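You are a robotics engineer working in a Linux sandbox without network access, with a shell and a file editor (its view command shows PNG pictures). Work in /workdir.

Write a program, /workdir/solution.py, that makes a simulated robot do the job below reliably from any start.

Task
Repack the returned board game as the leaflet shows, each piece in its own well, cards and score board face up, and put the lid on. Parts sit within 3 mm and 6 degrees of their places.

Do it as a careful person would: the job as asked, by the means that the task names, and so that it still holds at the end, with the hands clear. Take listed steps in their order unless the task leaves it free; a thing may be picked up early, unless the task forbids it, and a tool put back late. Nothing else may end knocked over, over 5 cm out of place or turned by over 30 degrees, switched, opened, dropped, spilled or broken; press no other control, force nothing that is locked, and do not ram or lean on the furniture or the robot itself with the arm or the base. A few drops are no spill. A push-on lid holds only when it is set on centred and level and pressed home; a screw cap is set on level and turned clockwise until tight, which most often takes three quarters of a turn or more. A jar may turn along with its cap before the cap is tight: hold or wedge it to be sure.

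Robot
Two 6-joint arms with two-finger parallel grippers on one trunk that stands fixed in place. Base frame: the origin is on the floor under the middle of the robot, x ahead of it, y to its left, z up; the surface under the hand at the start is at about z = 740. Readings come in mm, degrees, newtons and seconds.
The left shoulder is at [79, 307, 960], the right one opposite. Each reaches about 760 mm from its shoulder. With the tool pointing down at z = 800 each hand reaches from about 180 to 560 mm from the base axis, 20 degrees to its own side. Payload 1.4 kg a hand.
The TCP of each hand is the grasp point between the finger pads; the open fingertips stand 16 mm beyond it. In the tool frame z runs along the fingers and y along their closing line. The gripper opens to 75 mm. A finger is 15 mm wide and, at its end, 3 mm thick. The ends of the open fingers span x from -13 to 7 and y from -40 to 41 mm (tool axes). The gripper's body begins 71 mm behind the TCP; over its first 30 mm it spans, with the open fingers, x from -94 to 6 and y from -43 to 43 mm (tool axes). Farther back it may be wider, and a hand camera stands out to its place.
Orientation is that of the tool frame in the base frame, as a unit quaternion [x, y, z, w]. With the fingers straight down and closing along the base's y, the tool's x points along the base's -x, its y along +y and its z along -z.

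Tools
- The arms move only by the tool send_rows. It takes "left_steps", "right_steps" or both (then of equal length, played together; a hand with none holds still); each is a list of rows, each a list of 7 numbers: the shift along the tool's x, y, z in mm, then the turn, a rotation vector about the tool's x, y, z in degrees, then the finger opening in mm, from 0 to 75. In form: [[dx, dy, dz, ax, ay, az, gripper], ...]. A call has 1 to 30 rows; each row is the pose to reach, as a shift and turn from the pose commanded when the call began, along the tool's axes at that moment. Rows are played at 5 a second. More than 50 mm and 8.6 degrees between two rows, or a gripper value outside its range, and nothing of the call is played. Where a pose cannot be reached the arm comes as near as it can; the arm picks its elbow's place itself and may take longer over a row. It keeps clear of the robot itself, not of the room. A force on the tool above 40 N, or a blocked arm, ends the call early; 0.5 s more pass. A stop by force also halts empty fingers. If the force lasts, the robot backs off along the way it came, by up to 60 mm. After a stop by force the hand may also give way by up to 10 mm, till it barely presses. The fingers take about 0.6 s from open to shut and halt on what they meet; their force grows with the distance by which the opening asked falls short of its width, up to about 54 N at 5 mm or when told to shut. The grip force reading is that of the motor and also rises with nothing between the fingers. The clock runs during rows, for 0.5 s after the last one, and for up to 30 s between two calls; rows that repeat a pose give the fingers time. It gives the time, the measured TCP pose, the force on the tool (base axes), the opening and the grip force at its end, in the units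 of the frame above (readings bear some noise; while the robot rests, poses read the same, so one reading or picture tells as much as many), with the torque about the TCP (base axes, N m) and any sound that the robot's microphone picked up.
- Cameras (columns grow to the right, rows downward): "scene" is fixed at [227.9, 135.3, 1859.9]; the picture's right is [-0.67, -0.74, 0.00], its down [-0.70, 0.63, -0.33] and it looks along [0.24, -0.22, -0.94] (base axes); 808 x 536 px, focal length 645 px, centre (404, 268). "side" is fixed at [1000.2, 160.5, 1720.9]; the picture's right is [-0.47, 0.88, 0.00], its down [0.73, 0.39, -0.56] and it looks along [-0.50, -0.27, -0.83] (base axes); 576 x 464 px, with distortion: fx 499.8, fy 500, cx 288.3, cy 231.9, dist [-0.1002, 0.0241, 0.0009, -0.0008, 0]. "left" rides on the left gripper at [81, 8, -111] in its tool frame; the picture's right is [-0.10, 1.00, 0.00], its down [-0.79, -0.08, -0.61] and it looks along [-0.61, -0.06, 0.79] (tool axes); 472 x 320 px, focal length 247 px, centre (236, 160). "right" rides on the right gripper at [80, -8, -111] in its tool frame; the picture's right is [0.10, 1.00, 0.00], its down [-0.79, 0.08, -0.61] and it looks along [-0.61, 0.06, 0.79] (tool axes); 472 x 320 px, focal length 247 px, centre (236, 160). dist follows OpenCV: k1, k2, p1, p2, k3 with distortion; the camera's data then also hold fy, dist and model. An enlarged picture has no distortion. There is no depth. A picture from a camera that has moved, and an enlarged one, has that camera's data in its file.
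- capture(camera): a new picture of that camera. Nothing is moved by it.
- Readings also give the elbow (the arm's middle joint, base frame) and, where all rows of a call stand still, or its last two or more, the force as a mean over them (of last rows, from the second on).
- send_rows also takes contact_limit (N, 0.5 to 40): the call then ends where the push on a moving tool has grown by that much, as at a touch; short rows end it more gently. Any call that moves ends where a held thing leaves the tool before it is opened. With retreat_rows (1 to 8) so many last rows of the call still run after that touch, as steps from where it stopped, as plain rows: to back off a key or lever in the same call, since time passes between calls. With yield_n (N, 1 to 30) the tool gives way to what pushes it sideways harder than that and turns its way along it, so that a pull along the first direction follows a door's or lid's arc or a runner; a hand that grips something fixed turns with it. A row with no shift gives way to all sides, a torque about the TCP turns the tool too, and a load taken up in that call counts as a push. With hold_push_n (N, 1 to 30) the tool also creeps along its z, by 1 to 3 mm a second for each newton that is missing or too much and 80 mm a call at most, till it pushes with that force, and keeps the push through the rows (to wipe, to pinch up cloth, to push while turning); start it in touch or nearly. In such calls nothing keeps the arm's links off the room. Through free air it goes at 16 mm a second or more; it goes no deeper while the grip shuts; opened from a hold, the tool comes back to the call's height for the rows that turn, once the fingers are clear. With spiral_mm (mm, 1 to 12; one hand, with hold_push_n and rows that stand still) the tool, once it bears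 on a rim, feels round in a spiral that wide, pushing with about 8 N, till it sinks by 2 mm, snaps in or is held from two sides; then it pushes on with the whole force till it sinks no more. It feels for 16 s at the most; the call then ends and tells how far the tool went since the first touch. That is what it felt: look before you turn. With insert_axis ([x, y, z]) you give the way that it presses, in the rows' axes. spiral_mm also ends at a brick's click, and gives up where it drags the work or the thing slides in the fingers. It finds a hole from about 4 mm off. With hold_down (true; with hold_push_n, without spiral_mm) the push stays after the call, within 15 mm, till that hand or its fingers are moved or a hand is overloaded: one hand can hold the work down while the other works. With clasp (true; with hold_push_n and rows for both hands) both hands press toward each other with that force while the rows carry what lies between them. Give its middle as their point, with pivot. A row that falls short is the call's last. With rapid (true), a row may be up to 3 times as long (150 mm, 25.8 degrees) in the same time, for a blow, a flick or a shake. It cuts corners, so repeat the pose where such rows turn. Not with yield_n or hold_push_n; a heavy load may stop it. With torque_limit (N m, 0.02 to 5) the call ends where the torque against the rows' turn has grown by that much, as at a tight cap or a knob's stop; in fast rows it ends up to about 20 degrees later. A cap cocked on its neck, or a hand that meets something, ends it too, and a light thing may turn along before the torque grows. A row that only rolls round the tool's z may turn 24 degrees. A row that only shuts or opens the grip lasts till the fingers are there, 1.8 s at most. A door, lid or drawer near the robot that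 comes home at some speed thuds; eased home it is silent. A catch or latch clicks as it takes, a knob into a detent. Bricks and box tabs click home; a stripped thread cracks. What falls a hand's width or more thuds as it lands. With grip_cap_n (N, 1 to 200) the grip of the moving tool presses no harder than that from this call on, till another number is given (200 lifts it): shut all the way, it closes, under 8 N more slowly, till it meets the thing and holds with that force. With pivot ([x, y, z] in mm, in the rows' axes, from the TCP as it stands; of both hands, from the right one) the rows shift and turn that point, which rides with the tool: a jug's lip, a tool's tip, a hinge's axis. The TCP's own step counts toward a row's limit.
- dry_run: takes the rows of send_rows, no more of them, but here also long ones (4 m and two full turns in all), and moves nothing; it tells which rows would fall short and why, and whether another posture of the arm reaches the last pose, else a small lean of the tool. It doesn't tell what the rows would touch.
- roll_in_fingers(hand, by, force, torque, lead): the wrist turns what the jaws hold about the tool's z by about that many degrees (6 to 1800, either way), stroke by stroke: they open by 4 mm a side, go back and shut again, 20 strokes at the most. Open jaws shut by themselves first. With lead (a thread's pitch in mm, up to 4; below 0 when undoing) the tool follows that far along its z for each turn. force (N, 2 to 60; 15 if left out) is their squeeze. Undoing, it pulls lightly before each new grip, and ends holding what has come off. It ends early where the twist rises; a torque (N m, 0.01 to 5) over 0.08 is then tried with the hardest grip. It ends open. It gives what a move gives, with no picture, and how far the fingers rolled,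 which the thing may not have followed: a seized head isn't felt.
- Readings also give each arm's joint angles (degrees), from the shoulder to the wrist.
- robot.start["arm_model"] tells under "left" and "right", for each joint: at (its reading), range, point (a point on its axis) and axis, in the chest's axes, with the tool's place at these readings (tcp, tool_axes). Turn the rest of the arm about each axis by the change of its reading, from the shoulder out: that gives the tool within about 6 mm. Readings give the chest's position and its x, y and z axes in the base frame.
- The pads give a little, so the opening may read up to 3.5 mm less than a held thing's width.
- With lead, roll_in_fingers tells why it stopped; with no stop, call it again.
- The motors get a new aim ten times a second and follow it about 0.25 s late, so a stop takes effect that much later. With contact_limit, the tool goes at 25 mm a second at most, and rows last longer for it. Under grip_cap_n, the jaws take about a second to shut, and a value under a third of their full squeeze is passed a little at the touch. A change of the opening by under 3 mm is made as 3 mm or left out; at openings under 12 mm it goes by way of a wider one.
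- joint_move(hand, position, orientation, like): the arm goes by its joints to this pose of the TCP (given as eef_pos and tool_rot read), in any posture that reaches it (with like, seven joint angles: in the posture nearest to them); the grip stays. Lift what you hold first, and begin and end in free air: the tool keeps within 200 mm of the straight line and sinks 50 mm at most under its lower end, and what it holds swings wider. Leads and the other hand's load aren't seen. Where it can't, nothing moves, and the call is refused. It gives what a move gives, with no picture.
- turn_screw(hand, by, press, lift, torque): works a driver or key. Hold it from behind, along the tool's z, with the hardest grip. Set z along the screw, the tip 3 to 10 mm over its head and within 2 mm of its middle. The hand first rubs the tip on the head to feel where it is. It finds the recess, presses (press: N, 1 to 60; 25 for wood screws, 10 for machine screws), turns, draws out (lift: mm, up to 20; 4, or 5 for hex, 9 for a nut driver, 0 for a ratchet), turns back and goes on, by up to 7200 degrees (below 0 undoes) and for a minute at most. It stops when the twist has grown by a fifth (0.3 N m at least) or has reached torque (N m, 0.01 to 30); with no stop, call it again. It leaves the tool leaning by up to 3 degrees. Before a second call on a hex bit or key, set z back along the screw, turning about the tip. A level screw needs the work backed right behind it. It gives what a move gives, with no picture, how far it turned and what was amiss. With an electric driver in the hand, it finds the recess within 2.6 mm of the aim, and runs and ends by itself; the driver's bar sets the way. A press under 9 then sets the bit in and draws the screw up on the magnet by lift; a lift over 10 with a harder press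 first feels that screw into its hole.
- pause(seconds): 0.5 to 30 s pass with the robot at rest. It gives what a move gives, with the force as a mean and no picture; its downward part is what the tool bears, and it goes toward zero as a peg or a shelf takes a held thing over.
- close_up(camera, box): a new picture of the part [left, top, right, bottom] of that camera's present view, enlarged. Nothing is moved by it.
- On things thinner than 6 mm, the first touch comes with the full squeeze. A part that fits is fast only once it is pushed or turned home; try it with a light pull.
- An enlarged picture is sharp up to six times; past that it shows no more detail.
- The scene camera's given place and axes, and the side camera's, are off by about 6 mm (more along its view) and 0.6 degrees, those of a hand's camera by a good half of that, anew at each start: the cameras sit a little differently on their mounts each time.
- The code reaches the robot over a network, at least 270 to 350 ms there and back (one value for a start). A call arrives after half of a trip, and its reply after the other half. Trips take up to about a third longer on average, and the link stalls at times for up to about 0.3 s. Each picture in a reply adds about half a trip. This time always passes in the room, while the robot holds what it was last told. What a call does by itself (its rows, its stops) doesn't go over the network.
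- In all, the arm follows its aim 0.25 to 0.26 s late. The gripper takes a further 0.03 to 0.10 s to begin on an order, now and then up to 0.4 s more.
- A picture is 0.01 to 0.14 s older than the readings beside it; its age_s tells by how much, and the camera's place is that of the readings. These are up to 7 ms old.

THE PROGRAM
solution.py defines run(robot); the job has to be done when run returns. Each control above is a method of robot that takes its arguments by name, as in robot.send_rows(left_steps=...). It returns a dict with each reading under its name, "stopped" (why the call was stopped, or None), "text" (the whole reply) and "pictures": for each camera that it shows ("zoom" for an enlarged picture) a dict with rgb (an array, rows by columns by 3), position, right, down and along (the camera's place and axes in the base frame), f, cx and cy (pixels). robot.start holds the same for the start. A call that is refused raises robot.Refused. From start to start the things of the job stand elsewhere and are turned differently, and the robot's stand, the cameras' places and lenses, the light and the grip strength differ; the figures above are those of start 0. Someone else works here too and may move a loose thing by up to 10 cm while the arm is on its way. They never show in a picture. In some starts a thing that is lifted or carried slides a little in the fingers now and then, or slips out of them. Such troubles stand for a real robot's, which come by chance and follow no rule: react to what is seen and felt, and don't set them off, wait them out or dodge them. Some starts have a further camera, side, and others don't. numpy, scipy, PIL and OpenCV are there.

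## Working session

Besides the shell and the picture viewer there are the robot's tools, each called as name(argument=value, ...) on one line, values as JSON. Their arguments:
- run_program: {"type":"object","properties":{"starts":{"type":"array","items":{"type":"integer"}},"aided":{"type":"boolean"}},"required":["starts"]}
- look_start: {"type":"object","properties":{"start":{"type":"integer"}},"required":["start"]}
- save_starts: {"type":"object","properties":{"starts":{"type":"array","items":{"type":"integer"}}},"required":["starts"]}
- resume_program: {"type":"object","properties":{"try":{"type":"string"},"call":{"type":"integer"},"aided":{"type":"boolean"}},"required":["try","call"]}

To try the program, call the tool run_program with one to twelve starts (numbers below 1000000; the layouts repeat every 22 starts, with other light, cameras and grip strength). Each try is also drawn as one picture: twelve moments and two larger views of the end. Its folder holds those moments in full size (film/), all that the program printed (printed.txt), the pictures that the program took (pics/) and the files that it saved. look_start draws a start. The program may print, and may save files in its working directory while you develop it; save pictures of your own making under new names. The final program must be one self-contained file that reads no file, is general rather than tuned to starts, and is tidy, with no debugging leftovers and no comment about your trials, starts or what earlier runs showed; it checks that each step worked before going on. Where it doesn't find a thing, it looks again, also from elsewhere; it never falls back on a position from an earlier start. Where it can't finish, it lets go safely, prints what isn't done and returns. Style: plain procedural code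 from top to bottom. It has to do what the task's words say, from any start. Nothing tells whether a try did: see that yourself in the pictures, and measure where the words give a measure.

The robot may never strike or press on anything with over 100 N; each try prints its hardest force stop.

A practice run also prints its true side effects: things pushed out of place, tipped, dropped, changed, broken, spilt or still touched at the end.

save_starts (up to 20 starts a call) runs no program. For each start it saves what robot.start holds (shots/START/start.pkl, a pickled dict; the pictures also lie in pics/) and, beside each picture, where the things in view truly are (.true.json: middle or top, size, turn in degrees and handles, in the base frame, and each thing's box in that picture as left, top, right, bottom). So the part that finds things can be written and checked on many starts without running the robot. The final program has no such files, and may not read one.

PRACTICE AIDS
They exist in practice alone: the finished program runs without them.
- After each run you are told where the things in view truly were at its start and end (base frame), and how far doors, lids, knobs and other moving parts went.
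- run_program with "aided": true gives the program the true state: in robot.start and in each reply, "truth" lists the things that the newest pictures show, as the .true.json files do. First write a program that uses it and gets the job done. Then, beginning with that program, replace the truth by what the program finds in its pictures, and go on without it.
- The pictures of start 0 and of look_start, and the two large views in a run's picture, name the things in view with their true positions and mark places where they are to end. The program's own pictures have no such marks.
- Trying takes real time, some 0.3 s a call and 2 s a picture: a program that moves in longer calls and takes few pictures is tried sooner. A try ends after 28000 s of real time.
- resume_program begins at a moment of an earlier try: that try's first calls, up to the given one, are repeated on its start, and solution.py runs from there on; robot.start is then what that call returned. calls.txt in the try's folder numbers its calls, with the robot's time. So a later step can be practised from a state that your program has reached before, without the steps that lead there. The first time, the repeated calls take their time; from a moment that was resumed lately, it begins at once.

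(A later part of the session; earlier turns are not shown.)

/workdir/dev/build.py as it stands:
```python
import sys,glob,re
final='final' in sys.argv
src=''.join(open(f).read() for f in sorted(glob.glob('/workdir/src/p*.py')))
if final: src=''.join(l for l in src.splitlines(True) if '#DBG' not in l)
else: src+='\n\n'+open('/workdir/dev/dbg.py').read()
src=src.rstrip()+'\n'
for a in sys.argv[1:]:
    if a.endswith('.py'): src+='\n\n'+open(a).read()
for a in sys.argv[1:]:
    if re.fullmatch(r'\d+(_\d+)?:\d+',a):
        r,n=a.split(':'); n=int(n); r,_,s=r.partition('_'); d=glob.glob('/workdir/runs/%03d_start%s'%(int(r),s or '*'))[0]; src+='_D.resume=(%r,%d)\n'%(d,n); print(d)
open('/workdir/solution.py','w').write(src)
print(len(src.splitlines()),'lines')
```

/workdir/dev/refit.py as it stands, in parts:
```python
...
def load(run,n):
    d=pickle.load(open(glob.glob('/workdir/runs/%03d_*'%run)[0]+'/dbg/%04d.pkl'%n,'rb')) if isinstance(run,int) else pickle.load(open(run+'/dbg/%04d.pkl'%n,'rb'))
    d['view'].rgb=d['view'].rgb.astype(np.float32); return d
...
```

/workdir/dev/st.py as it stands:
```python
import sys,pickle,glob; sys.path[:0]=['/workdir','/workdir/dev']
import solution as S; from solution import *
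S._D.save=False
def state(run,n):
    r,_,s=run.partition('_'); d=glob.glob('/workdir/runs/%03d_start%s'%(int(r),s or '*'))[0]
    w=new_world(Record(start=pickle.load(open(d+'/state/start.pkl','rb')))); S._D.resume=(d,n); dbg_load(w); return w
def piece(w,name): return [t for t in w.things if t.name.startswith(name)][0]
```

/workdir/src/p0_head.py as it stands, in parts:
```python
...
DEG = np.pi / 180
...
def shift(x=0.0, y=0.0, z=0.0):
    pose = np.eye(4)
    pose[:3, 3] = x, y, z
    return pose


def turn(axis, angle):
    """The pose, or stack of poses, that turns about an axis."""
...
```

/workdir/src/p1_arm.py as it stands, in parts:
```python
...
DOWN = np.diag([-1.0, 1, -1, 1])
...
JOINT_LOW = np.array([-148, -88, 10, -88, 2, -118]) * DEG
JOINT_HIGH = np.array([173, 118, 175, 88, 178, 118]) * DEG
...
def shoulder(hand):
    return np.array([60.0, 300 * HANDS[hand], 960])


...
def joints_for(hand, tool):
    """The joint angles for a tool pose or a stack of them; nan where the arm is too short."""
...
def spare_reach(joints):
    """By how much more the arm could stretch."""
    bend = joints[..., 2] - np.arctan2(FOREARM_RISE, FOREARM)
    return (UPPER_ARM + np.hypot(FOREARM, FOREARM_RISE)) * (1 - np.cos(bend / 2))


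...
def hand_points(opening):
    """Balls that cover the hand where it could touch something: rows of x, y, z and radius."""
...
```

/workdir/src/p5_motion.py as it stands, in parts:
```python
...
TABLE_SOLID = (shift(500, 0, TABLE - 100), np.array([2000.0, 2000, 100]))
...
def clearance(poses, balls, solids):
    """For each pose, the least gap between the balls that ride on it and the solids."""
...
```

```bash
cd /workdir; cat src/p5_motion.py src/p1_arm.py
```

```text
# ---------------------------------------------------------------- keeping clear

TABLE_SOLID = (shift(500, 0, TABLE - 100), np.array([2000.0, 2000, 100]))


def obstacles(w, but=()):
    things = [thing for thing in w.things if not thing.holder and not any(thing is other for other in but)]
    return [TABLE_SOLID] + solids_of(w, things) + ([w.leaflet] if w.leaflet else [])


def gaps(points, solid):
    """How far points lie outside a solid; below 0 inside it."""
    pose, half = solid
    beyond = np.abs((points - pose[:3, 3]) @ pose[:3, :3]) - half
    return norm(np.maximum(beyond, 0), axis=-1) + np.minimum(beyond.max(-1), 0)


def clearance(poses, balls, solids):
    """For each pose, the least gap between the balls that ride on it and the solids."""
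    points = carry(poses, balls[:, :3])
    middle = points.reshape(-1, 3).mean(0)
    size = norm(points - middle, axis=-1).max() + 100
    least = np.full(points.shape[:-2], 50.0)
    for solid in solids:
        if gaps(middle, solid) < size:
            least = np.minimum(least, (gaps(points, solid) - balls[:, 3]).min(-1))
    return least


def footprint(thing, spacing=8.0):
    """Points round the waist of a thing's bounding block, as balls of no size."""
    half, level = thing.size / 2, 10.0 if thing.name == "box" else 0.0
    xs, ys, zs = (np.linspace(-h, h, int(2 * h / spacing) + 2) for h in half)
    if thing.size[2] > thing.size[0]:
        return np.array([(x, y, z, 0) for x in xs[[0, -1]] for y in ys[[0, -1]] for z in zs])
    return np.array([(x, y, level, 0) for x in xs for y in ys if x in xs[[0, -1]] or y in ys[[0, -1]]])


def held_by(w, hand):
    return next((piece for piece in w.pieces if piece.holder == hand), None)


def carried_balls(w, hand):
    """The hand and what it holds."""
    balls, piece = hand_points(w.arms[hand].width), held_by(w, hand)
    if piece:
        corners = np.vstack([footprint(piece, 20)[:, :3], block(*piece.size)])
        balls = np.vstack([balls, np.c_[carry(w.value[piece.name], corners), np.zeros(len(corners))]])
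    return balls


# ---------------------------------------------------------------- moving

SLACK = 2.5
FRICTION = np.array([0.08, 0.36, 0.2, 0.42, 0.45, 0.45]) * DEG
DROOP = np.array([0, -0.05, -0.06, 0.03, 0, 0]) * DEG


def true_joints(w, hand, tool):
    return joints_for(hand, shift(*shoulder(hand)) @ inv(w.value[hand + " base"]) @ tool)


def strain(w, hand, tools, slack=0.0):
    """How awkward tool poses are for the arm: 0 if easy, inf if out of its reach."""
    joints = true_joints(w, hand, tools) - w.value[hand + " offset"]
    margin = np.nan_to_num(np.minimum(joints - JOINT_LOW, JOINT_HIGH - joints), nan=-1) / DEG
    room, spare = stand_gap(hand, tools), np.nan_to_num(spare_reach(joints))
    cost = (ramp(margin, EASY_MARGIN, 4) ** 2).sum(-1) + ramp(room, 35, 15) ** 2 + 2 * ramp(spare, 40, 10) ** 2
    cost += 4 * ramp(spare, 11, 0)
    return np.where((margin.min(-1) > 4 - slack) & (room > 15 - slack) & (spare > 11 - 3.5 * slack), cost, np.inf)


def joints_to_command(w, hand, tool):
    """The joint angles to ask for, so that the tool truly comes to a pose."""
    joints = true_joints(w, hand, tool)
    if not np.isfinite(joints).all():
        raise Trouble("a pose is out of the %s hand's reach" % hand)
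    return joints - joint_error(w, hand, joints)


def note_reply(w, reply):
    for hand, arm in w.arms.items():
        joints = joints_for(hand, read_pose(reply, hand))
        note_joints(w, hand, joints if np.isfinite(joints).all() else arm.joints)
        arm.width, arm.force = reply[hand + "_gripper_width"], np.array(reply[hand + "_wrist_force"])


def play(w, paths, **options):
    """Leads one hand, or both together, through lists of joint angles."""
    if not all(((JOINT_LOW < path) & (path < JOINT_HIGH)).all() for path in map(np.array, paths.values())):
        raise Trouble("a way leads out of reach")
    for first in range(0, len(next(iter(paths.values()))), 30):
        rows = {}
        for hand, path in paths.items():
            arm = w.arms[hand]
            poses = [tool_at(hand, joints) for joints in path[first:first + 30]]
            rows[hand + "_steps"] = [(as_step(inv(arm.command) @ pose) / spread(1, 1)).tolist() + [arm.opening]
                                     for pose in poses]
            arm.planned, arm.parked = poses[-1], False
        try:
            reply = w.robot.send_rows(**rows, **options)
        except w.robot.Refused as refusal:
            raise Trouble("a move was refused: %s" % refusal)
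        note_reply(w, reply)
        reason = reply["stopped"] or next((key for key in reply if "out of reach" in key), None)
        for hand in paths:
            w.arms[hand].command = read_pose(reply, hand) if reason else w.arms[hand].planned
        dbg_play(w, paths, reply)  #DBG
        if reason:
            raise Trouble("a move ended early: %s" % reason)


def commanded_joints(w, hand):
    joints = joints_for(hand, w.arms[hand].command)
    return joints if np.isfinite(joints).all() else w.arms[hand].joints


def joint_way(hand, start, end, back=0.0):
    """Joint angles from start to end that ease in and out, with the shoulder drawn back on the way."""
    bow = np.array([0, -back, 0, 0, 0, 0])
    count = 1
    while True:
        share = np.linspace(0, 1, count + 1)[:, None]
        share = 0.5 * share + 0.25 * (1 - np.cos(np.pi * share))
        way = start + (end - start) * share + bow * np.sin(np.pi * share)
        poses = np.array([tool_at(hand, joints) for joints in way])
        steps = np.array([as_step(step) for step in inv(poses[:-1]) @ poses[1:]])
        excess = max(norm(steps[:, :3], axis=1).max() / 45, norm(steps[:, 3:], axis=1).max() / (8.2 * DEG))
        if excess <= 1:
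            return list(way[1:]), poses[1:]
        count = max(count + 1, int(count * excess))


def swing(w, hand, joints, hold=2):
    """Goes to joint angles through free air."""
    balls, solids = carried_balls(w, hand), obstacles(w)
    ways = []
    for back in np.array([0, 4, 8, 14, 22, 32]) * DEG:
        way, poses = joint_way(hand, commanded_joints(w, hand), joints, back)
        poses = np.array([w.arms[hand].command] + list(poses))
        spare = min(gap.min() - min(30, gap[0] - 3, gap[-1] - 3)
                    for gap in (clearance(poses, balls, solids), stand_gap(hand, poses)))
        ways.append((spare - 20 * back, way))
        if spare >= 0:
            break
    else:
        way = max(ways, key=lambda pair: pair[0])[1]
    play(w, {hand: way + way[-1:] * hold})


def travel(w, hand, tool, hold=2):
    swing(w, hand, joints_to_command(w, hand, tool), hold)


def slide(w, hand, tool, mm=15.0, hold=1):
    """Goes in a straight line to a pose."""
    start = commanded_joints(w, hand)
    start = w.value[hand + " base"] @ shift(*-shoulder(hand)) @ tool_at(hand, start + joint_error(w, hand, start))
    way = [joints_to_command(w, hand, pose) for pose in between(start, tool, mm, 5)]
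    play(w, {hand: way + way[-1:] * hold})


def lead(w, ways, hold=1, loaded=False):
    """Takes hands from where they truly are through poses, asking each joint for as much more as friction holds back.

    Loaded hands also keep the push that they have.
    """
    paths = {}
    for hand, way in ways.items():
        arm = w.arms[hand]
        moves = true_joints(w, hand, np.array(way)) - true_joints(w, hand, tool_pose(w, hand))
        going = np.clip((moves - np.vstack([np.zeros((4, 6)), moves])[:len(way)]) / (0.06 * DEG), -1, 1)
        extra = going * FRICTION + (1 - np.abs(going)) * arm.extra * loaded
        path = list((commanded_joints(w, hand) - arm.extra if loaded else arm.joints + DROOP) + moves + extra)
        paths[hand], arm.extra = path + path[-1:] * hold, np.nan_to_num(extra[-1])
    play(w, paths)


def correction(now, goal, degrees):
    """The move that takes one pose to another, less the turns about the base axes that are too small to make."""
    spin = Rotation.from_matrix(goal[:3, :3] @ now[:3, :3].T).as_rotvec()
    spin *= np.abs(spin) > np.asarray(degrees) * DEG
    return as_pose(np.r_[goal[:3, 3], spin]) @ shift(*-now[:3, 3])


def close_in(w, hand, rider, goal, mm, degrees, tries=3, pace=4.0):
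    """Steers a frame that rides on the tool to a goal, till the readings put it within mm on each axis."""
    for _ in range(tries):
        tool = tool_pose(w, hand)
        move = correction(tool @ rider, goal, degrees)
        if (np.abs((goal - tool @ rider)[:3, 3]) < mm).all() and np.allclose(move[:3, :3], np.eye(3)):
            return
        lead(w, {hand: between(tool, move @ tool, pace, 2)})


def set_fingers(w, hand, opening, hold=1, **options):
    w.arms[hand].opening = float(np.clip(opening, 0, 75))
    play(w, {hand: [commanded_joints(w, hand)] * (1 + hold)}, **options)


def rise(w, hand, height=95.0):
    """Lifts the hand until all that it carries is that high above the table, or as far as it reaches."""
    tool, balls = tool_pose(w, hand), carried_balls(w, hand)
    lack = TABLE + height - (carry(tool, balls[:, :3])[:, 2] - balls[:, 3]).min()
    for lift in np.arange(lack, 0, -10):
        for target in (raised(tool, lift), shift(-0.3 * lift, 0, lift) @ tool):
            if np.isfinite(strain(w, hand, target, SLACK)):
                return slide(w, hand, target, 22, 0)


def park(w, hand):
    """Swings an arm out of the way and out of the scene camera's view; what it holds stays over the mat."""
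    arm, pose = w.arms[hand], tool_at(hand, PARKED)
    if arm.parked:
        return
    if w.overview:
        rise(w, hand)
        if held_by(w, hand):
            return swing(w, hand, WAITING)
        swing(w, hand, PARKED, 0)
    try:
        note_reply(w, w.robot.joint_move(hand=hand, position=pose[:3, 3].tolist(),
                                         orientation=Rotation.from_matrix(pose[:3, :3]).as_quat().tolist()))
        arm.command = pose
    except w.robot.Refused:
        swing(w, hand, PARKED)
    arm.parked = True


def take_over(w, hand):
    park(w, other_hand(hand))
    rise(w, hand)


def viewpoints(w, hand, point, distances, leans=(0,), margin=35):
    """Tool poses from which the hand's camera sees a point, with their costs."""
    mount, away = w.value[hand], point - shoulder(hand)
    bearings = np.arctan2(away[1], away[0]) + np.arange(-90, 91, 15) * DEG
    tilts = np.array([-25, -12, 0, 12, 25, 38])
    axes = (turn(Z, bearings)[:, None, None] @ turn(Y, -tilts * DEG)[:, None] @ turn(X, np.array(leans) * DEG)
            @ DOWN).reshape(-1, 4, 4)
    tools = np.concatenate([shift(*point) @ axes @ shift(*-carry(mount, [(0, -0.17 * d, d)])[0]) for d in distances])
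    cost = strain(w, hand, tools) + (1 + (tools @ mount)[:, 2, 2]) * 2
    tools, cost = tools[np.isfinite(cost)], cost[np.isfinite(cost)]
    if len(tools):
        solids = obstacles(w)
        free = clearance(tools, carried_balls(w, hand)[::3], solids) > margin
        free &= ~blocked((tools @ mount)[:, :3, 3], point, [s for s in solids if gaps(point, s) > 1])
        tools, cost = tools[free], cost[free]
    return tools, cost


def go_and_see(w, hand, point, distances, like=None):
    """Takes the hand's camera to where it sees a point, if possible in a posture like a given one."""
    tools, cost = viewpoints(w, hand, point, distances)
    if not len(tools):
        return False
    like = w.arms[hand].joints if like is None else true_joints(w, hand, like)
    rise(w, hand, 60)
    travel(w, hand, tools[np.argmin(cost + norm(true_joints(w, hand, tools) - like, axis=1))], 3)
    return True


# ---------------------------------------------------------------- the arms

DOWN = np.diag([-1.0, 1, -1, 1])
UPPER_ARM, FOREARM, FOREARM_RISE, WRIST_LINK = 264.0, 245.0, 60.0, 74.0
WRIST_TO_TCP = np.array([-44.0, 0, -166.3])
JOINT_AXES = (Z, Y, Y, Y, X, Z)
JOINT_LOW = np.array([-148, -88, 10, -88, 2, -118]) * DEG
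JOINT_HIGH = np.array([173, 118, 175, 88, 178, 118]) * DEG
EASY_MARGIN = np.array([20, 15, 20, 15, 20, 20])
PARKED = np.array([-80, -5, 100, 85, 90, 0]) * DEG
WAITING = np.array([-25, 15, 108, 57, 90, 0]) * DEG
LINK_MASSES = ((1, (0, 0, 132), 1.24), (2, (120, 0, 55), 0.85), (3, (0, 0, -50), 0.46),
               (4, (0, 0, -20), 0.35), (5, (-5, 0, -70), 0.65))

# A finger in slices across the tool's z: z, least x, and thickness.
FINGER = np.array([(16, -4.5, 2.9), (0, -18.5, 5.4), (-12, -25.6, 7.4), (-39, -60, 17), (-52, -94, 23), (-70, -94, 23)])
FINGER_FRONT = 6.5
PAD = np.array([0.0, 0, 10])


def shoulder(hand):
    return np.array([60.0, 300 * HANDS[hand], 960])


def joint_signs(hand):
    return np.array([-HANDS[hand], 1, 1, 1, HANDS[hand], HANDS[hand]])


def link_poses(hand, joints):
    """The frames of the six joints and, last, of the tool."""
    angles = (joints - np.array([0, 0, 90, 90, 90, 0]) * DEG) * joint_signs(hand)
    links = (shoulder(hand), (20, 0, 0), (0, 0, UPPER_ARM), (FOREARM, 0, FOREARM_RISE), (0, 0, -WRIST_LINK), (0, 0, 0))
    poses = [np.eye(4)]
    for link, axis, angle in zip(links, JOINT_AXES, angles):
        poses.append(poses[-1] @ shift(*link) @ turn(axis, angle))
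    return poses[1:] + [poses[-1] @ shift(*WRIST_TO_TCP) @ DOWN]


def tool_at(hand, joints):
    return link_poses(hand, joints)[-1]


def joints_for(hand, tool):
    """The joint angles for a tool pose or a stack of them; nan where the arm is too short."""
    flange = tool @ DOWN
    wrist = tool[..., :3, 3] - flange[..., :3, :3] @ WRIST_TO_TCP - shoulder(hand)
    bearing = np.arctan2(wrist[..., 1], wrist[..., 0])
    local = turn(Z, -bearing) @ flange
    pitch = np.arctan2(local[..., 0, 2], local[..., 2, 2])
    lean = np.arcsin(np.clip(-local[..., 1, 2], -1, 1))
    roll = np.arctan2(local[..., 1, 0], local[..., 1, 1])
    out = np.hypot(wrist[..., 0], wrist[..., 1]) - 20 + WRIST_LINK * np.sin(pitch)
    up = wrist[..., 2] + WRIST_LINK * np.cos(pitch)
    forearm = np.hypot(FOREARM, FOREARM_RISE)
    cosine = (out ** 2 + up ** 2 - UPPER_ARM ** 2 - forearm ** 2) / (2 * UPPER_ARM * forearm)
    bend = np.arccos(np.where(np.abs(cosine) <= 1, cosine, np.nan))
    second = np.arctan2(out, up) - np.arctan2(forearm * np.sin(bend), UPPER_ARM + forearm * np.cos(bend))
    third = bend + np.arctan2(FOREARM_RISE, FOREARM)
    side = HANDS[hand]
    return np.stack([-side * bearing, second, third, pitch + np.pi - second - third,
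                     np.pi / 2 + side * lean, side * roll], -1)


def spare_reach(joints):
    """By how much more the arm could stretch."""
    bend = joints[..., 2] - np.arctan2(FOREARM_RISE, FOREARM)
    return (UPPER_ARM + np.hypot(FOREARM, FOREARM_RISE)) * (1 - np.cos(bend / 2))


def stand_gap(hand, tools):
    """How far tool poses are from those that the robot refuses as too near its own stand."""
    points = carry(tools, [(80, 0, -111), (-44, 0, -166), (-44, 0, -95), (0, 0, 0), (-80, 0, -60)])
    shelf = norm(np.maximum(points[..., ::2] - (182, 869), 0), axis=-1)
    foot = np.hypot(norm(points[..., :2] - shoulder(hand)[:2], axis=-1), np.maximum(points[..., 2] - 988, 0)) - 76
    return (np.minimum(shelf, foot) - (2, 11, 56, 9, 4)).min(-1)


def weight_torques(hand, joints):
    """What the arm's own weight puts on each joint, in N m."""
    poses = link_poses(hand, joints)
    torques = np.zeros(6)
    for link, point, mass in LINK_MASSES:
        middle = carry(poses[link], [point])[0]
        for j in range(link + 1):
            lever, axis = (middle - poses[j][:3, 3]) / 1000, poses[j][:3, JOINT_AXES[j]]
            torques[j] += 9.81 * mass * (axis[1] * lever[0] - axis[0] * lever[1])
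    return torques * joint_signs(hand)


def finger_piece(slices, side, opening):
    return np.array([(x, side * (opening / 2 + y), z)
                     for z, back, thick in slices for x in (back, FINGER_FRONT) for y in (0, thick)])


def hand_pieces(opening):
    """The hand as convex pieces, the two fingertips first."""
    fingers = [finger_piece(slices, side, opening) for slices in (FINGER[:3], FINGER[2:]) for side in (1, -1)]
    return fingers + [block(108, 124, 50) + (-46, 0, -87)]


def hand_points(opening):
    """Balls that cover the hand where it could touch something: rows of x, y, z and radius."""
    heights = np.r_[16:-32:-3.0, -32:-53:-4.0]
    slices = FINGER[[0, 3, 4]]
    back, thick = (np.interp(-heights, -slices[:, 0], slices[:, k]) for k in (1, 2))
    balls = [(x, side * (opening / 2 + y), z, 0) for z, b, t in zip(heights, back, thick)
             for side in (1, -1) for x in (b, FINGER_FRONT) for y in (0, t)]
    balls += [(x, side * (opening / 2 + y), z, 0) for side in (1, -1)
              for x, y, z in ((1, 1, 16), (-76, 0, -46), (-76, 20, -46), (-94, 0, -52), (-94, 23, -52))]
    balls += [(x, y, -80, 10) for x in (-88, -58, -30, 0) for y in (-52, -26, 0, 26, 52)]
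    balls += [(80, 0, -113, 16), (50, 0, -122, 12), (20, 0, -130, 12), (-44, 0, -130, 50), (-44, 0, -185, 45)]
    return np.array(balls)
```

```bash
cd /workdir; sed -n '253,310p' runs/044_start38/log.txt | cut -c1-200; ls runs/044_start38 runs/044_start38/film
```

```text
PACK first die inf None None t=445/232
STAGE first die inf None None t=445/232
TROUBLE no hand can grip the first die t=445/235
NEAR first die 0.4 0.58 [723.35 184.78 770.27] [-0.15 -0.27  0.95] t=462/242
  fit 143 left first die f1121 n150 share 0.58 step [ 24.51  -5.53 -14.72] [ 1.29  6.06 12.34] chi 2.4 
  fit 144 left first die f1482 n151 share 0.32 step [-2.09 -0.36  1.61] [-0.87  1.25 -0.03] chi 1.9 REJECT
  fit 145 left first die f1482 n147 share 1.00 step [ 8.25 -5.19 -2.84] [-17.22   3.32 -29.73] chi 8.8 
NEAR first die False [755.95 174.88 752.46] [-0.01 -0.    1.  ] t=467/244
left off [ 0.69 -0.07  0.32 -2.87  2.79  3.11] base [-4.96  0.87  2.22 -0.19 -0.75 -0.17] mount [  82.44   13.63 -111.63] given [  81.21    8.16 -110.94]
right off [-0.41 -0.49  0.66 -1.35 -1.54  1.32] base [ 3.89 -0.54  3.54 -0.1  -0.61 -0.1 ] mount [  81.51  -10.45 -109.49] given [  80.63   -7.34 -110.13]
    box (array([313.37,   0.97, 739.49]), np.float64(-90.3), np.float64(1.0)) 
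    lid (array([ 579.55, -354.79,  756.01]), np.float64(-101.7), np.float64(1.0)) 
    orange cards (array([345.66,  64.86, 762.46]), np.float64(89.7), np.float64(1.0)) packed
    purple cards (array([345.31, -13.14, 762.55]), np.float64(89.7), np.float64(1.0)) packed
    tub (array([345.03, -77.14, 758.62]), np.float64(29.7), np.float64(1.0)) packed
    timer (array([296.1 , -60.92, 760.53]), np.float64(89.7), np.float64(-0.0)) packed
    first die (array([755.95, 174.88, 752.46]), np.float64(49.1), np.float64(1.0)) 
    second die (array([644.79, -62.84, 748.99]), np.float64(82.3), np.float64(1.0)) 
    green pawn (array([409.85, 201.82, 756.04]), np.float64(0.0), np.float64(1.0)) 
    red pawn (array([ 416.7 , -204.51,  756.02]), np.float64(-0.0), np.float64(1.0)) 
    blue pawn (array([407.37, 280.38, 756.07]), np.float64(0.0), np.float64(1.0)) 
    yellow pawn (array([485.35, 130.85, 756.  ]), np.float64(-0.0), np.float64(1.0)) 
    score board (array([ 433.15, -396.27,  746.02]), np.float64(92.5), np.float64(1.0)) 
leaflet (array([ 866.89, -147.17,  890.  ]), np.float64(-3.0), array([150.  , 267.91, 150.  ]))
== state 281
PACK first die inf None None t=467/244
STAGE first die inf None None t=467/244
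DRAG first die left 50 [755.95 174.88] [667.37 190.81] 49 [-3.93 10.52 13.27] -69 54.0 t=467/246
  again first die [0.7, 0.72] [0.89, 0.89, 0.89]
  fit 146 left first die f796 n175 share 0.89 step [ 2.3   0.3  -3.25] [ 0.29  1.23 -0.99] chi 2.3 
  play left t=476 err [ 2.05 -0.97  4.48] F [-15.1, 2.0, 2.3] 
  fit 147 left first die f1354 n149 share 0.44 step [ 0.85  0.04 -1.97] [0.08 0.16 0.17] chi 1.4 REJECT
  fit 148 left first die f1354 n147 share 0.54 step [ 0.98 -3.01 -2.36] [-0.04  0.1   4.71] chi 2.8 REJECT
  again first die [0.54, 0.57] [0.61, 0.61, 0.74]
  fit 149 left first die f1354 n145 share 0.74 step [ 2.92 -3.34 -2.73] [-0.35 -0.32  8.97] chi 3.3 
TROUBLE a way leads out of reach t=476/250
left off [ 0.63  0.02  0.27 -2.86  2.8   3.11] base [-5.44  0.69  2.28 -0.19 -0.76 -0.16] mount [  82.43   13.63 -111.64] given [  81.21    8.16 -110.94]
right off [-0.37 -0.48  0.66 -1.35 -1.54  1.31] base [ 4.22 -0.73  3.55 -0.1  -0.61 -0.09] mount [  81.51  -10.45 -109.49] given [  80.63   -7.34 -110.13]
    box (array([313.38,   1.  , 739.49]), np.float64(-90.2), np.float64(1.0)) 
    lid (array([ 579.55, -354.79,  756.01]), np.float64(-101.7), np.float64(1.0)) 
    orange cards (array([345.56,  64.92, 762.46]), np.float64(89.8), np.float64(1.0)) packed
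    purple cards (array([345.3 , -13.08, 762.55]), np.float64(89.8), np.float64(1.0)) packed
    tub (array([345.1 , -77.09, 758.62]), np.float64(29.8), np.float64(1.0)) packed
    timer (array([296.15, -60.92, 760.53]), np.float64(89.8), np.float64(-0.0)) packed
    first die (array([762.23, 172.11, 749.14]), np.float64(57.1), np.float64(1.0)) 
    second die (array([644.79, -62.84, 748.99]), np.float64(82.3), np.float64(1.0)) 
    green pawn (array([409.76, 202.02, 756.04]), np.float64(0.0), np.float64(1.0)) 
    red pawn (array([ 416.7 , -204.51,  756.02]), np.float64(-0.0), np.float64(1.0)) 
    blue pawn (array([407.08, 280.61, 756.07]), np.float64(0.0), np.float64(1.0)) 
    yellow pawn (array([485.35, 130.85, 756.  ]), np.float64(-0.0), np.float64(1.0)) 
    score board (array([ 433.15, -396.27,  746.02]), np.float64(92.5), np.float64(1.0)) 
leaflet (array([ 866.89, -147.17,  890.  ]), np.float64(-3.0), array([150.  , 267.91, 150.  ]))
== state 291
PACK first die inf None None t=485/254
STAGE first die inf None None t=485/254
TROUBLE no hand can grip the first die t=485/255
NEAR first die 0.41 0.57 [724.56 183.44 770.27] [-0.15 -0.27  0.95] t=495/260
  fit 150 left first die f1105 n151 share 0.57 step [ 24.47  -4.88 -14.84] [ 1.36  4.96 13.16] chi 2.4 
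runs/044_start38:
calls.txt
dbg
film
film.png
joints.txt
log.txt
pics
printed.txt
solution.py
state

runs/044_start38/film:
00_0s.png
01_36s.png
02_78s.png
03_107s.png
04_147s.png
05_198s.png
06_266s.png
07_350s.png
08_442s.png
09_486s.png
10_536s.png
11_587s.png
```

View /workdir/runs/044_start38/film.png

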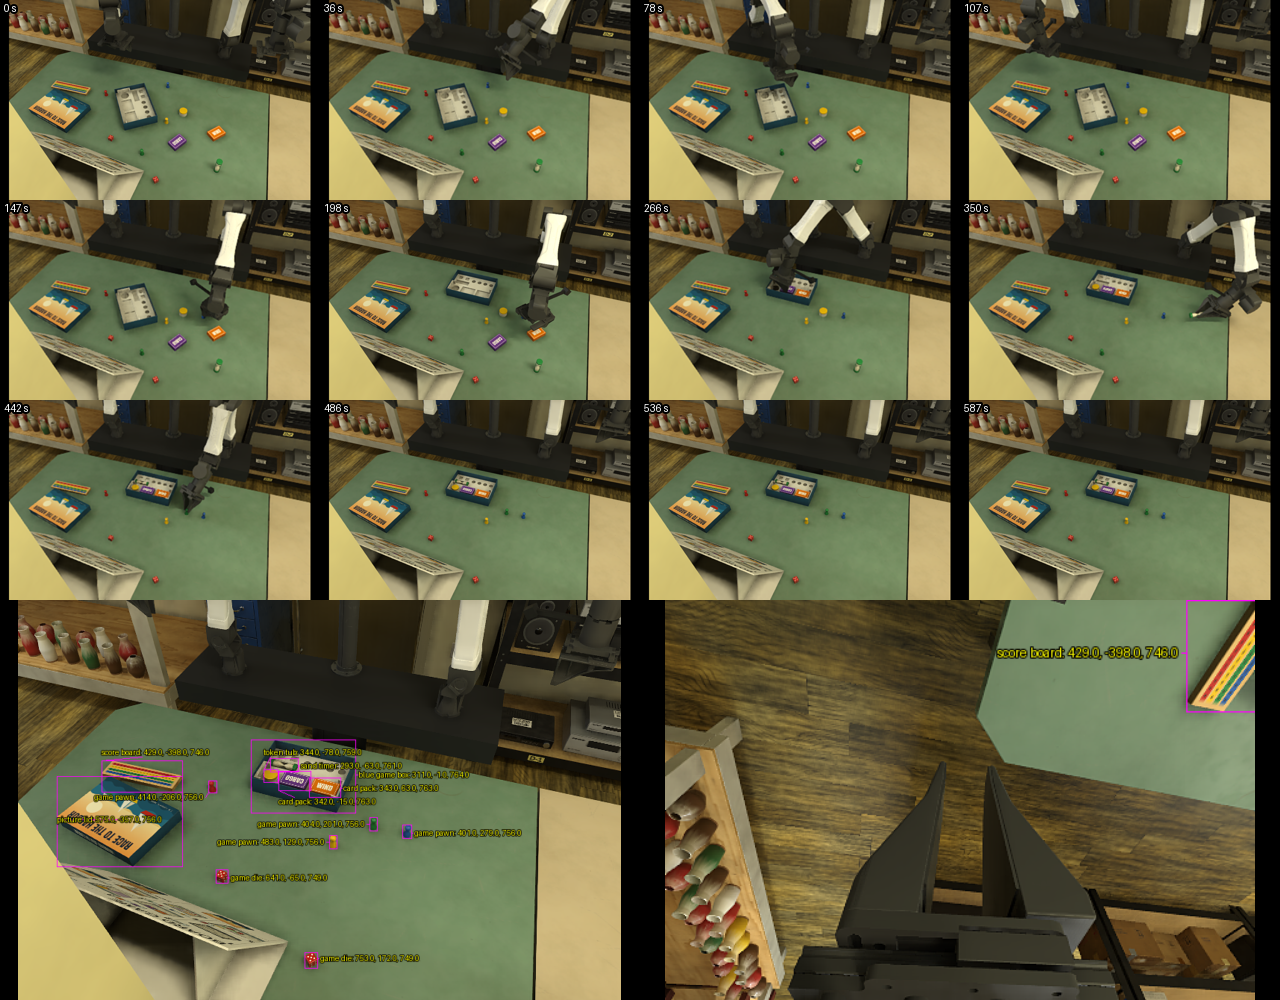

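```bash
cd /workdir; sed -n '228,252p' runs/044_start38/log.txt | cut -c1-200; grep -n "first die\|second die" runs/044_start38/log.txt | head -20 | cut -c1-200; cat shots/16/*scene*.true.json 2>/dev/null | head -5; ls shots/16 shots/16/pics; cat shots/38/pics/*scene*.true.json | python -c "
import json,sys
d=json.load(sys.stdin)
for t in (d if isinstance(d,list) else d.get('things',d)): print(t)
" | cut -c1-220
```

```text
  fit 131 left box f429 n147 share 0.95 step [ 0.54 -0.01 -0.36] [-0.01 -0.04 -0.04] chi 1.2 
  look [ 0.47 -0.39  0.54] [-0.52 -1.49 -4.01] [-4.3  6.9  3.8]
  fit 132 left box f247 n242 share 0.83 step [ 2.77 -0.3  -0.5 ] [-0.11 -0.29 -0.02] chi 3.6 
  fit 133 left box f547 n155 share 0.95 step [0.51 0.03 0.21] [-0.05 -0.09 -0.14] chi 2.3 
  fit 134 left timer f547 n84 share 0.88 step [-0.28 -2.31 -0.33] [ 0.47 -0.01 -0.03] chi 2.1 
SEAT timer True 0.88 [ 2.27 -0.26 -0.3 ] t=410/215
== state 251
PACK first die inf None None t=410/215
STAGE first die inf None None t=410/215
STAGE green pawn 10.0 left [410. 200. 756.] t=410/217
  again green pawn [0.91, 0.88] [0.91, 0.91, 0.91]
  fit 135 left green pawn f689 n187 share 0.91 step [ 0.32 -2.97  1.95] [-0.12 -0.15 -0.01] chi 1.6 
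  fit 136 left green pawn f969 n182 share 0.87 step [0.81 1.02 0.86] [-0.07 -0.13  0.06] chi 1.0 
  fit 137 left green pawn f935 n177 share 0.87 step [0.45 0.32 0.68] [-0.1  -0.1   0.04] chi 1.0 
  grip error [ 0.01  1.17  0.46  0.35 -0.69 -0.85]
  width 12.7 14
  fit 138 left green pawn f758 n132 share 0.91 step [-0.3   0.03 -0.13] [-4.93 -4.38 -0.22] chi 1.1 
  slide? 0.89 0.91 119 120 [ 1.02  0.18 -0.81  1.39 -6.26 -1.53] 3.3
  fit 139 left green pawn f758 n133 share 0.89 step [ 0.39 -0.48 -0.27] [-2.93 -1.71 -0.11] chi 2.2 
  fit 140 left green pawn f760 n131 share 0.92 step [-0.16  0.07  0.04] [ 0.18  0.27 -0.  ] chi 0.1 
  slide? 0.92 0.92 121 121 [ 0.06 -0.02 -0.12 -0.01  0.32  0.03] 0.3
  fit 141 left green pawn f760 n131 share 0.92 step [-0.05 -0.01 -0.  ] [ 0.1   0.18 -0.  ] chi 0.3 
  touch 9.115492743452137 6.634914844848481 [-1.1  0.1  7.3]
  fit 142 left green pawn f642 n184 share 0.92 step [0.01 0.69 0.69] [-0.07 -0.06  0.03] chi 0.9 
== state 271
17:search scene first die [755. 176. 749.] -> first die [('first die', [0.78]), ('second die', [0.78]), ('red pawn', [0.61, 0.46])]
18:  fit 9 scene first die f3762 n158 share 0.88 step [ 0.14 -0.27 -0.1 ] [-0.04 -0.01  3.29] chi 0.5 
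23:search scene second die [645. -62. 749.] -> second die [('second die', [0.82]), ('red pawn', [0.55, 0.5])]
24:  fit 12 scene second die f3767 n157 share 1.00 step [-0.27  0.2  -0.07] [ 0.02 -0.01  7.51] chi 0.8 
64:    first die (array([756.52, 174.94, 748.99]), np.float64(48.1), np.float64(1.0)) 
65:    second die (array([644.79, -62.84, 748.99]), np.float64(82.3), np.float64(1.0)) 
235:PACK first die inf None None t=410/215
236:STAGE first die inf None None t=410/215
253:PACK first die inf None None t=445/232
254:STAGE first die inf None None t=445/232
255:TROUBLE no hand can grip the first die t=445/235
256:NEAR first die 0.4 0.58 [723.35 184.78 770.27] [-0.15 -0.27  0.95] t=462/242
257:  fit 143 left first die f1121 n150 share 0.58 step [ 24.51  -5.53 -14.72] [ 1.29  6.06 12.34] chi 2.4 
258:  fit 144 left first die f1482 n151 share 0.32 step [-2.09 -0.36  1.61] [-0.87  1.25 -0.03] chi 1.9 REJECT
259:  fit 145 left first die f1482 n147 share 1.00 step [ 8.25 -5.19 -2.84] [-17.22   3.32 -29.73] chi 8.8 
260:NEAR first die False [755.95 174.88 752.46] [-0.01 -0.    1.  ] t=467/244
269:    first die (array([755.95, 174.88, 752.46]), np.float64(49.1), np.float64(1.0)) 
270:    second die (array([644.79, -62.84, 748.99]), np.float64(82.3), np.float64(1.0)) 
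278:PACK first die inf None None t=467/244
279:STAGE first die inf None None t=467/244
shots/16:
pics
start.pkl

shots/16/pics:
000_left.json
000_left.png
000_left.true.json
000_right.json
000_right.png
000_right.true.json
000_scene.json
000_scene.png
000_scene.true.json
000_side.json
000_side.png
000_side.true.json
{'name': 'blue game box', 'centre': [450.0, -35.0, 764.0], 'size': [220.0, 150.0, 48.0], 'yaw': -144.0, 'tilt': 0, 'foot_top_z': [740.0, 788.0], 'box': [282, 222, 398, 350]}
{'name': 'game pawn', 'centre': [664.0, 83.0, 756.0], 'size': [18.0, 18.0, 32.0], 'yaw': 70.0, 'tilt': 0, 'foot_top_z': [740.0, 772.0], 'box': [350, 399, 362, 418]}
{'name': 'game pawn', 'centre': [414.0, -206.0, 756.0], 'size': [18.0, 18.0, 32.0], 'yaw': 125.0, 'tilt': 0, 'foot_top_z': [740.0, 772.0], 'box': [255, 242, 266, 258]}
{'name': 'game pawn', 'centre': [262.0, 66.0, 756.0], 'size': [18.0, 18.0, 32.0], 'yaw': -75.0, 'tilt': 0, 'foot_top_z': [740.0, 772.0], 'box': [421, 220, 430, 237]}
{'name': 'game pawn', 'centre': [483.0, 129.0, 756.0], 'size': [18.0, 18.0, 32.0], 'yaw': -15.0, 'tilt': 0, 'foot_top_z': [740.0, 772.0], 'box': [417, 315, 427, 333]}
{'name': 'game die', 'centre': [641.0, -65.0, 749.0], 'size': [18.0, 18.0, 18.0], 'yaw': 82.0, 'tilt': 0, 'foot_top_z': [740.0, 758.0], 'box': [265, 361, 281, 379]}
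{'name': 'game die', 'centre': [753.0, 172.0, 749.0], 'size': [18.0, 18.0, 18.0], 'yaw': 48.0, 'tilt': 0, 'foot_top_z': [740.0, 758.0], 'box': [384, 472, 401, 493]}
{'name': 'sand timer', 'centre': [640.0, 377.0, 775.0], 'size': [22.0, 22.0, 70.0], 'yaw': -121.0, 'tilt': 0, 'foot_top_z': [740.0, 810.0], 'box': [548, 425, 573, 463]}
{'name': 'token tub', 'centre': [411.0, 186.0, 753.0], 'size': [36.0, 36.0, 26.0], 'yaw': -132.0, 'tilt': 0, 'foot_top_z': [740.0, 766.0], 'box': [456, 288, 478, 313]}
{'name': 'card pack', 'centre': [477.0, 348.0, 749.0], 'size': [66.0, 45.0, 18.0], 'yaw': 139.0, 'tilt': 0, 'foot_top_z': [740.0, 758.0], 'box': [530, 337, 581, 380]}
{'name': 'card pack', 'centre': [572.0, 203.0, 749.0], 'size': [66.0, 45.0, 18.0], 'yaw': -31.0, 'tilt': 0, 'foot_top_z': [740.0, 758.0], 'box': [425, 358, 477, 406]}
{'name': 'score board', 'centre': [429.0, -398.0, 746.0], 'size': [200.0, 50.0, 12.0], 'yaw': 92.0, 'tilt': 0, 'foot_top_z': [740.0, 752.0], 'box': [112, 215, 220, 257]}
{'name': 'picture lid', 'centre': [575.0, -357.0, 756.0], 'size': [226.0, 156.0, 32.0], 'yaw': -102.0, 'tilt': 0, 'foot_top_z': [740.0, 772.0], 'box': [52, 236, 220, 357]}
```

```bash
cd /workdir; python dev/build.py >/dev/null; cat > dev/tt.py <<'E'
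from st import *
w=state('44_38',291); hand='left'
sh=shoulder(hand)
def reach(axes, point, z, opening):
    balls=hand_points(opening)
    ds=np.arange(640,800,1.0)
    tools=np.array([shift(sh[0]+d,sh[1],z)@axes@shift(*-np.array(point)) for d in ds])
    j=joints_for(hand,tools); sp=np.nan_to_num(spare_reach(j))
    m=np.nan_to_num(np.minimum(j-JOINT_LOW,JOINT_HIGH-j),nan=-1).min(-1)/DEG
    ok=(sp>3)&(m>2)
    if not ok.any(): return 0,0
    return ds[ok].max(), clearance(tools[:1],balls,[TABLE_SOLID])[0]
for name,point,z,op in (('pinch',(0,0,16),752,32),('top',(3,0,16),758,0)):
  for roll in (0,10,20,30,45,60,75,90):
    out=[]
    for yaw in (0,15,-15,30,-30,45,-45):
        best=(0,0)
        for tilt in np.arange(40,80,1.0):
            ax=turn(Z,yaw*DEG)@turn(Y,-tilt*DEG)@DOWN@turn(Z,roll*DEG)
            d,c=reach(ax,point,z,op)
            if c>2 and d>best[0]: best=(d,tilt)
        out.append('%d:%d@%d'%(yaw,*best))
    print(name,roll,*out)
E
PYTHONPATH=dev python dev/tt.py
```

```text
Traceback (most recent call last):
  File "/workdir/dev/tt.py", line 1, in <module>
    from st import *
  File "/workdir/dev/st.py", line 2, in <module>
    import solution as S; from solution import *
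    ^^^^^^^^^^^^^^^^^^^^
  File "/workdir/solution.py", line 14, in <module>
    import cv2
ModuleNotFoundError: No module named 'cv2'
```

```bash
cd /workdir; awk '/PACK second die/{f=1} f{print} /SEAT second die/{if(f)exit}' runs/044_start39/log.txt | sed 's/  */ /g' | cut -c1-160 | tail -40; grep -h "SEAT .* die" runs/04*/log.txt runs/037*/log.txt | cut -c1-80 | sort | awk '{print $4,$5}' | sort | uniq -c
```

```text
PACK second die 2.6 left 20.0 t=552/283
 again second die [0.8, 0.82] [0.83, 0.82, 0.31]
 fit 160 left second die f868 n163 share 0.83 step [ 0.26 -5.25 -0.69] [ 0.01 0.04 -0.31] chi 2.0 
 fit 161 left second die f1232 n231 share 0.97 step [ 0.1 0.6 -0.53] [-0.1 -0.07 0.08] chi 1.0 
 fit 162 left second die f1154 n227 share 0.96 step [ 0.41 -0.32 -0.27] [-0.04 -0.05 -0.04] chi 0.7 
 grip error [-0.78 -0.9 -0.35 0.21 -0.57 0.79]
 width 17.3 18
 fit 163 left second die f892 n105 share 0.73 step [ 0.35 -0.1 1.92] [ -2.29 -12.29 -0.01] chi 1.4 
 slide? 0.61 0.73 66 77 [-0.06 -0.02 -1.96 0.06 -0.5 -0.06] 1.5
 fit 164 left second die f892 n109 share 0.61 step [ 0.44 -0.18 1.24] [-0.3 -1.23 -0. ] chi 1.4 
 fit 165 left second die f890 n104 share 0.66 step [ 0.01 0.59 -2.05] [-10.46 0.81 0.59] chi 1.9 
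 slide? 0.68 0.66 71 69 [ 1.81 0.06 -2.31 0.71 1.54 -0.71] 2.0
 fit 166 left second die f890 n105 share 0.68 step [-0.17 0.15 -0.01] [0.82 0.74 0.14] chi 1.4 
 fit 167 left box f247 n169 share 0.98 step [0.84 0.41 0.19] [ 0.03 -0.11 0.11] chi 1.0 
 fit 168 left box f247 n159 share 0.97 step [ 0.22 0.96 -0.27] [0.11 0.04 0.16] chi 1.4 
 fit 169 left second die f682 n105 share 0.75 step [0.02 0.15 0.1 ] [ 0.1 -0.09 -0.04] chi 0.3 
 fit 170 left box f682 n69 share 0.90 step [-0.37 0.23 0.5 ] [ 0.09 -0.09 0.04] chi 1.8 
 look [1.06 1. 0.25] [-0.67 -0.12 2.73] [-4.7 8.1 1.1]
 fit 171 left second die f682 n105 share 0.75 step [0.01 0.15 0.11] [ 0.04 0.01 -0.02] chi 0.2 
 fit 172 left box f682 n68 share 0.93 step [-0.03 0.09 -0.21] [ 0.05 -0.09 -0.02] chi 1.1 
 look [1.3 1.15 0.26] [-0.56 0.15 -1.59] [-4. 8. 4.3]
 fit 173 left box f247 n200 share 0.99 step [ 0.23 -0.57 0.28] [-0.12 -0. 0.03] chi 0.8 
 fit 174 left box f1016 n73 share 0.97 step [0.01 0.05 0.43] [-0.04 -0.02 -0. ] chi 1.5 
 fit 175 left second die f1016 n188 share 0.63 step [ 0.17 -1.1 0.52] [ 0.08 0.39 -1.74] chi 1.6 
SEAT second die True 0.63 [1.09 0.17 0.5 ] t=596/309
      3 False 0.0
      1 False 0.11
      1 False 0.16
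      1 False 0.39
      2 True 0.56
      1 True 0.59
      1 True 0.6
      1 True 0.61
      1 True 0.63
      1 True 0.9
      2 True 0.91
      1 True 0.93
      4 True 0.95
      5 True 0.96
      5 True 0.97
     17 True 0.98
     14 True 0.99
      5 True 1.0
```

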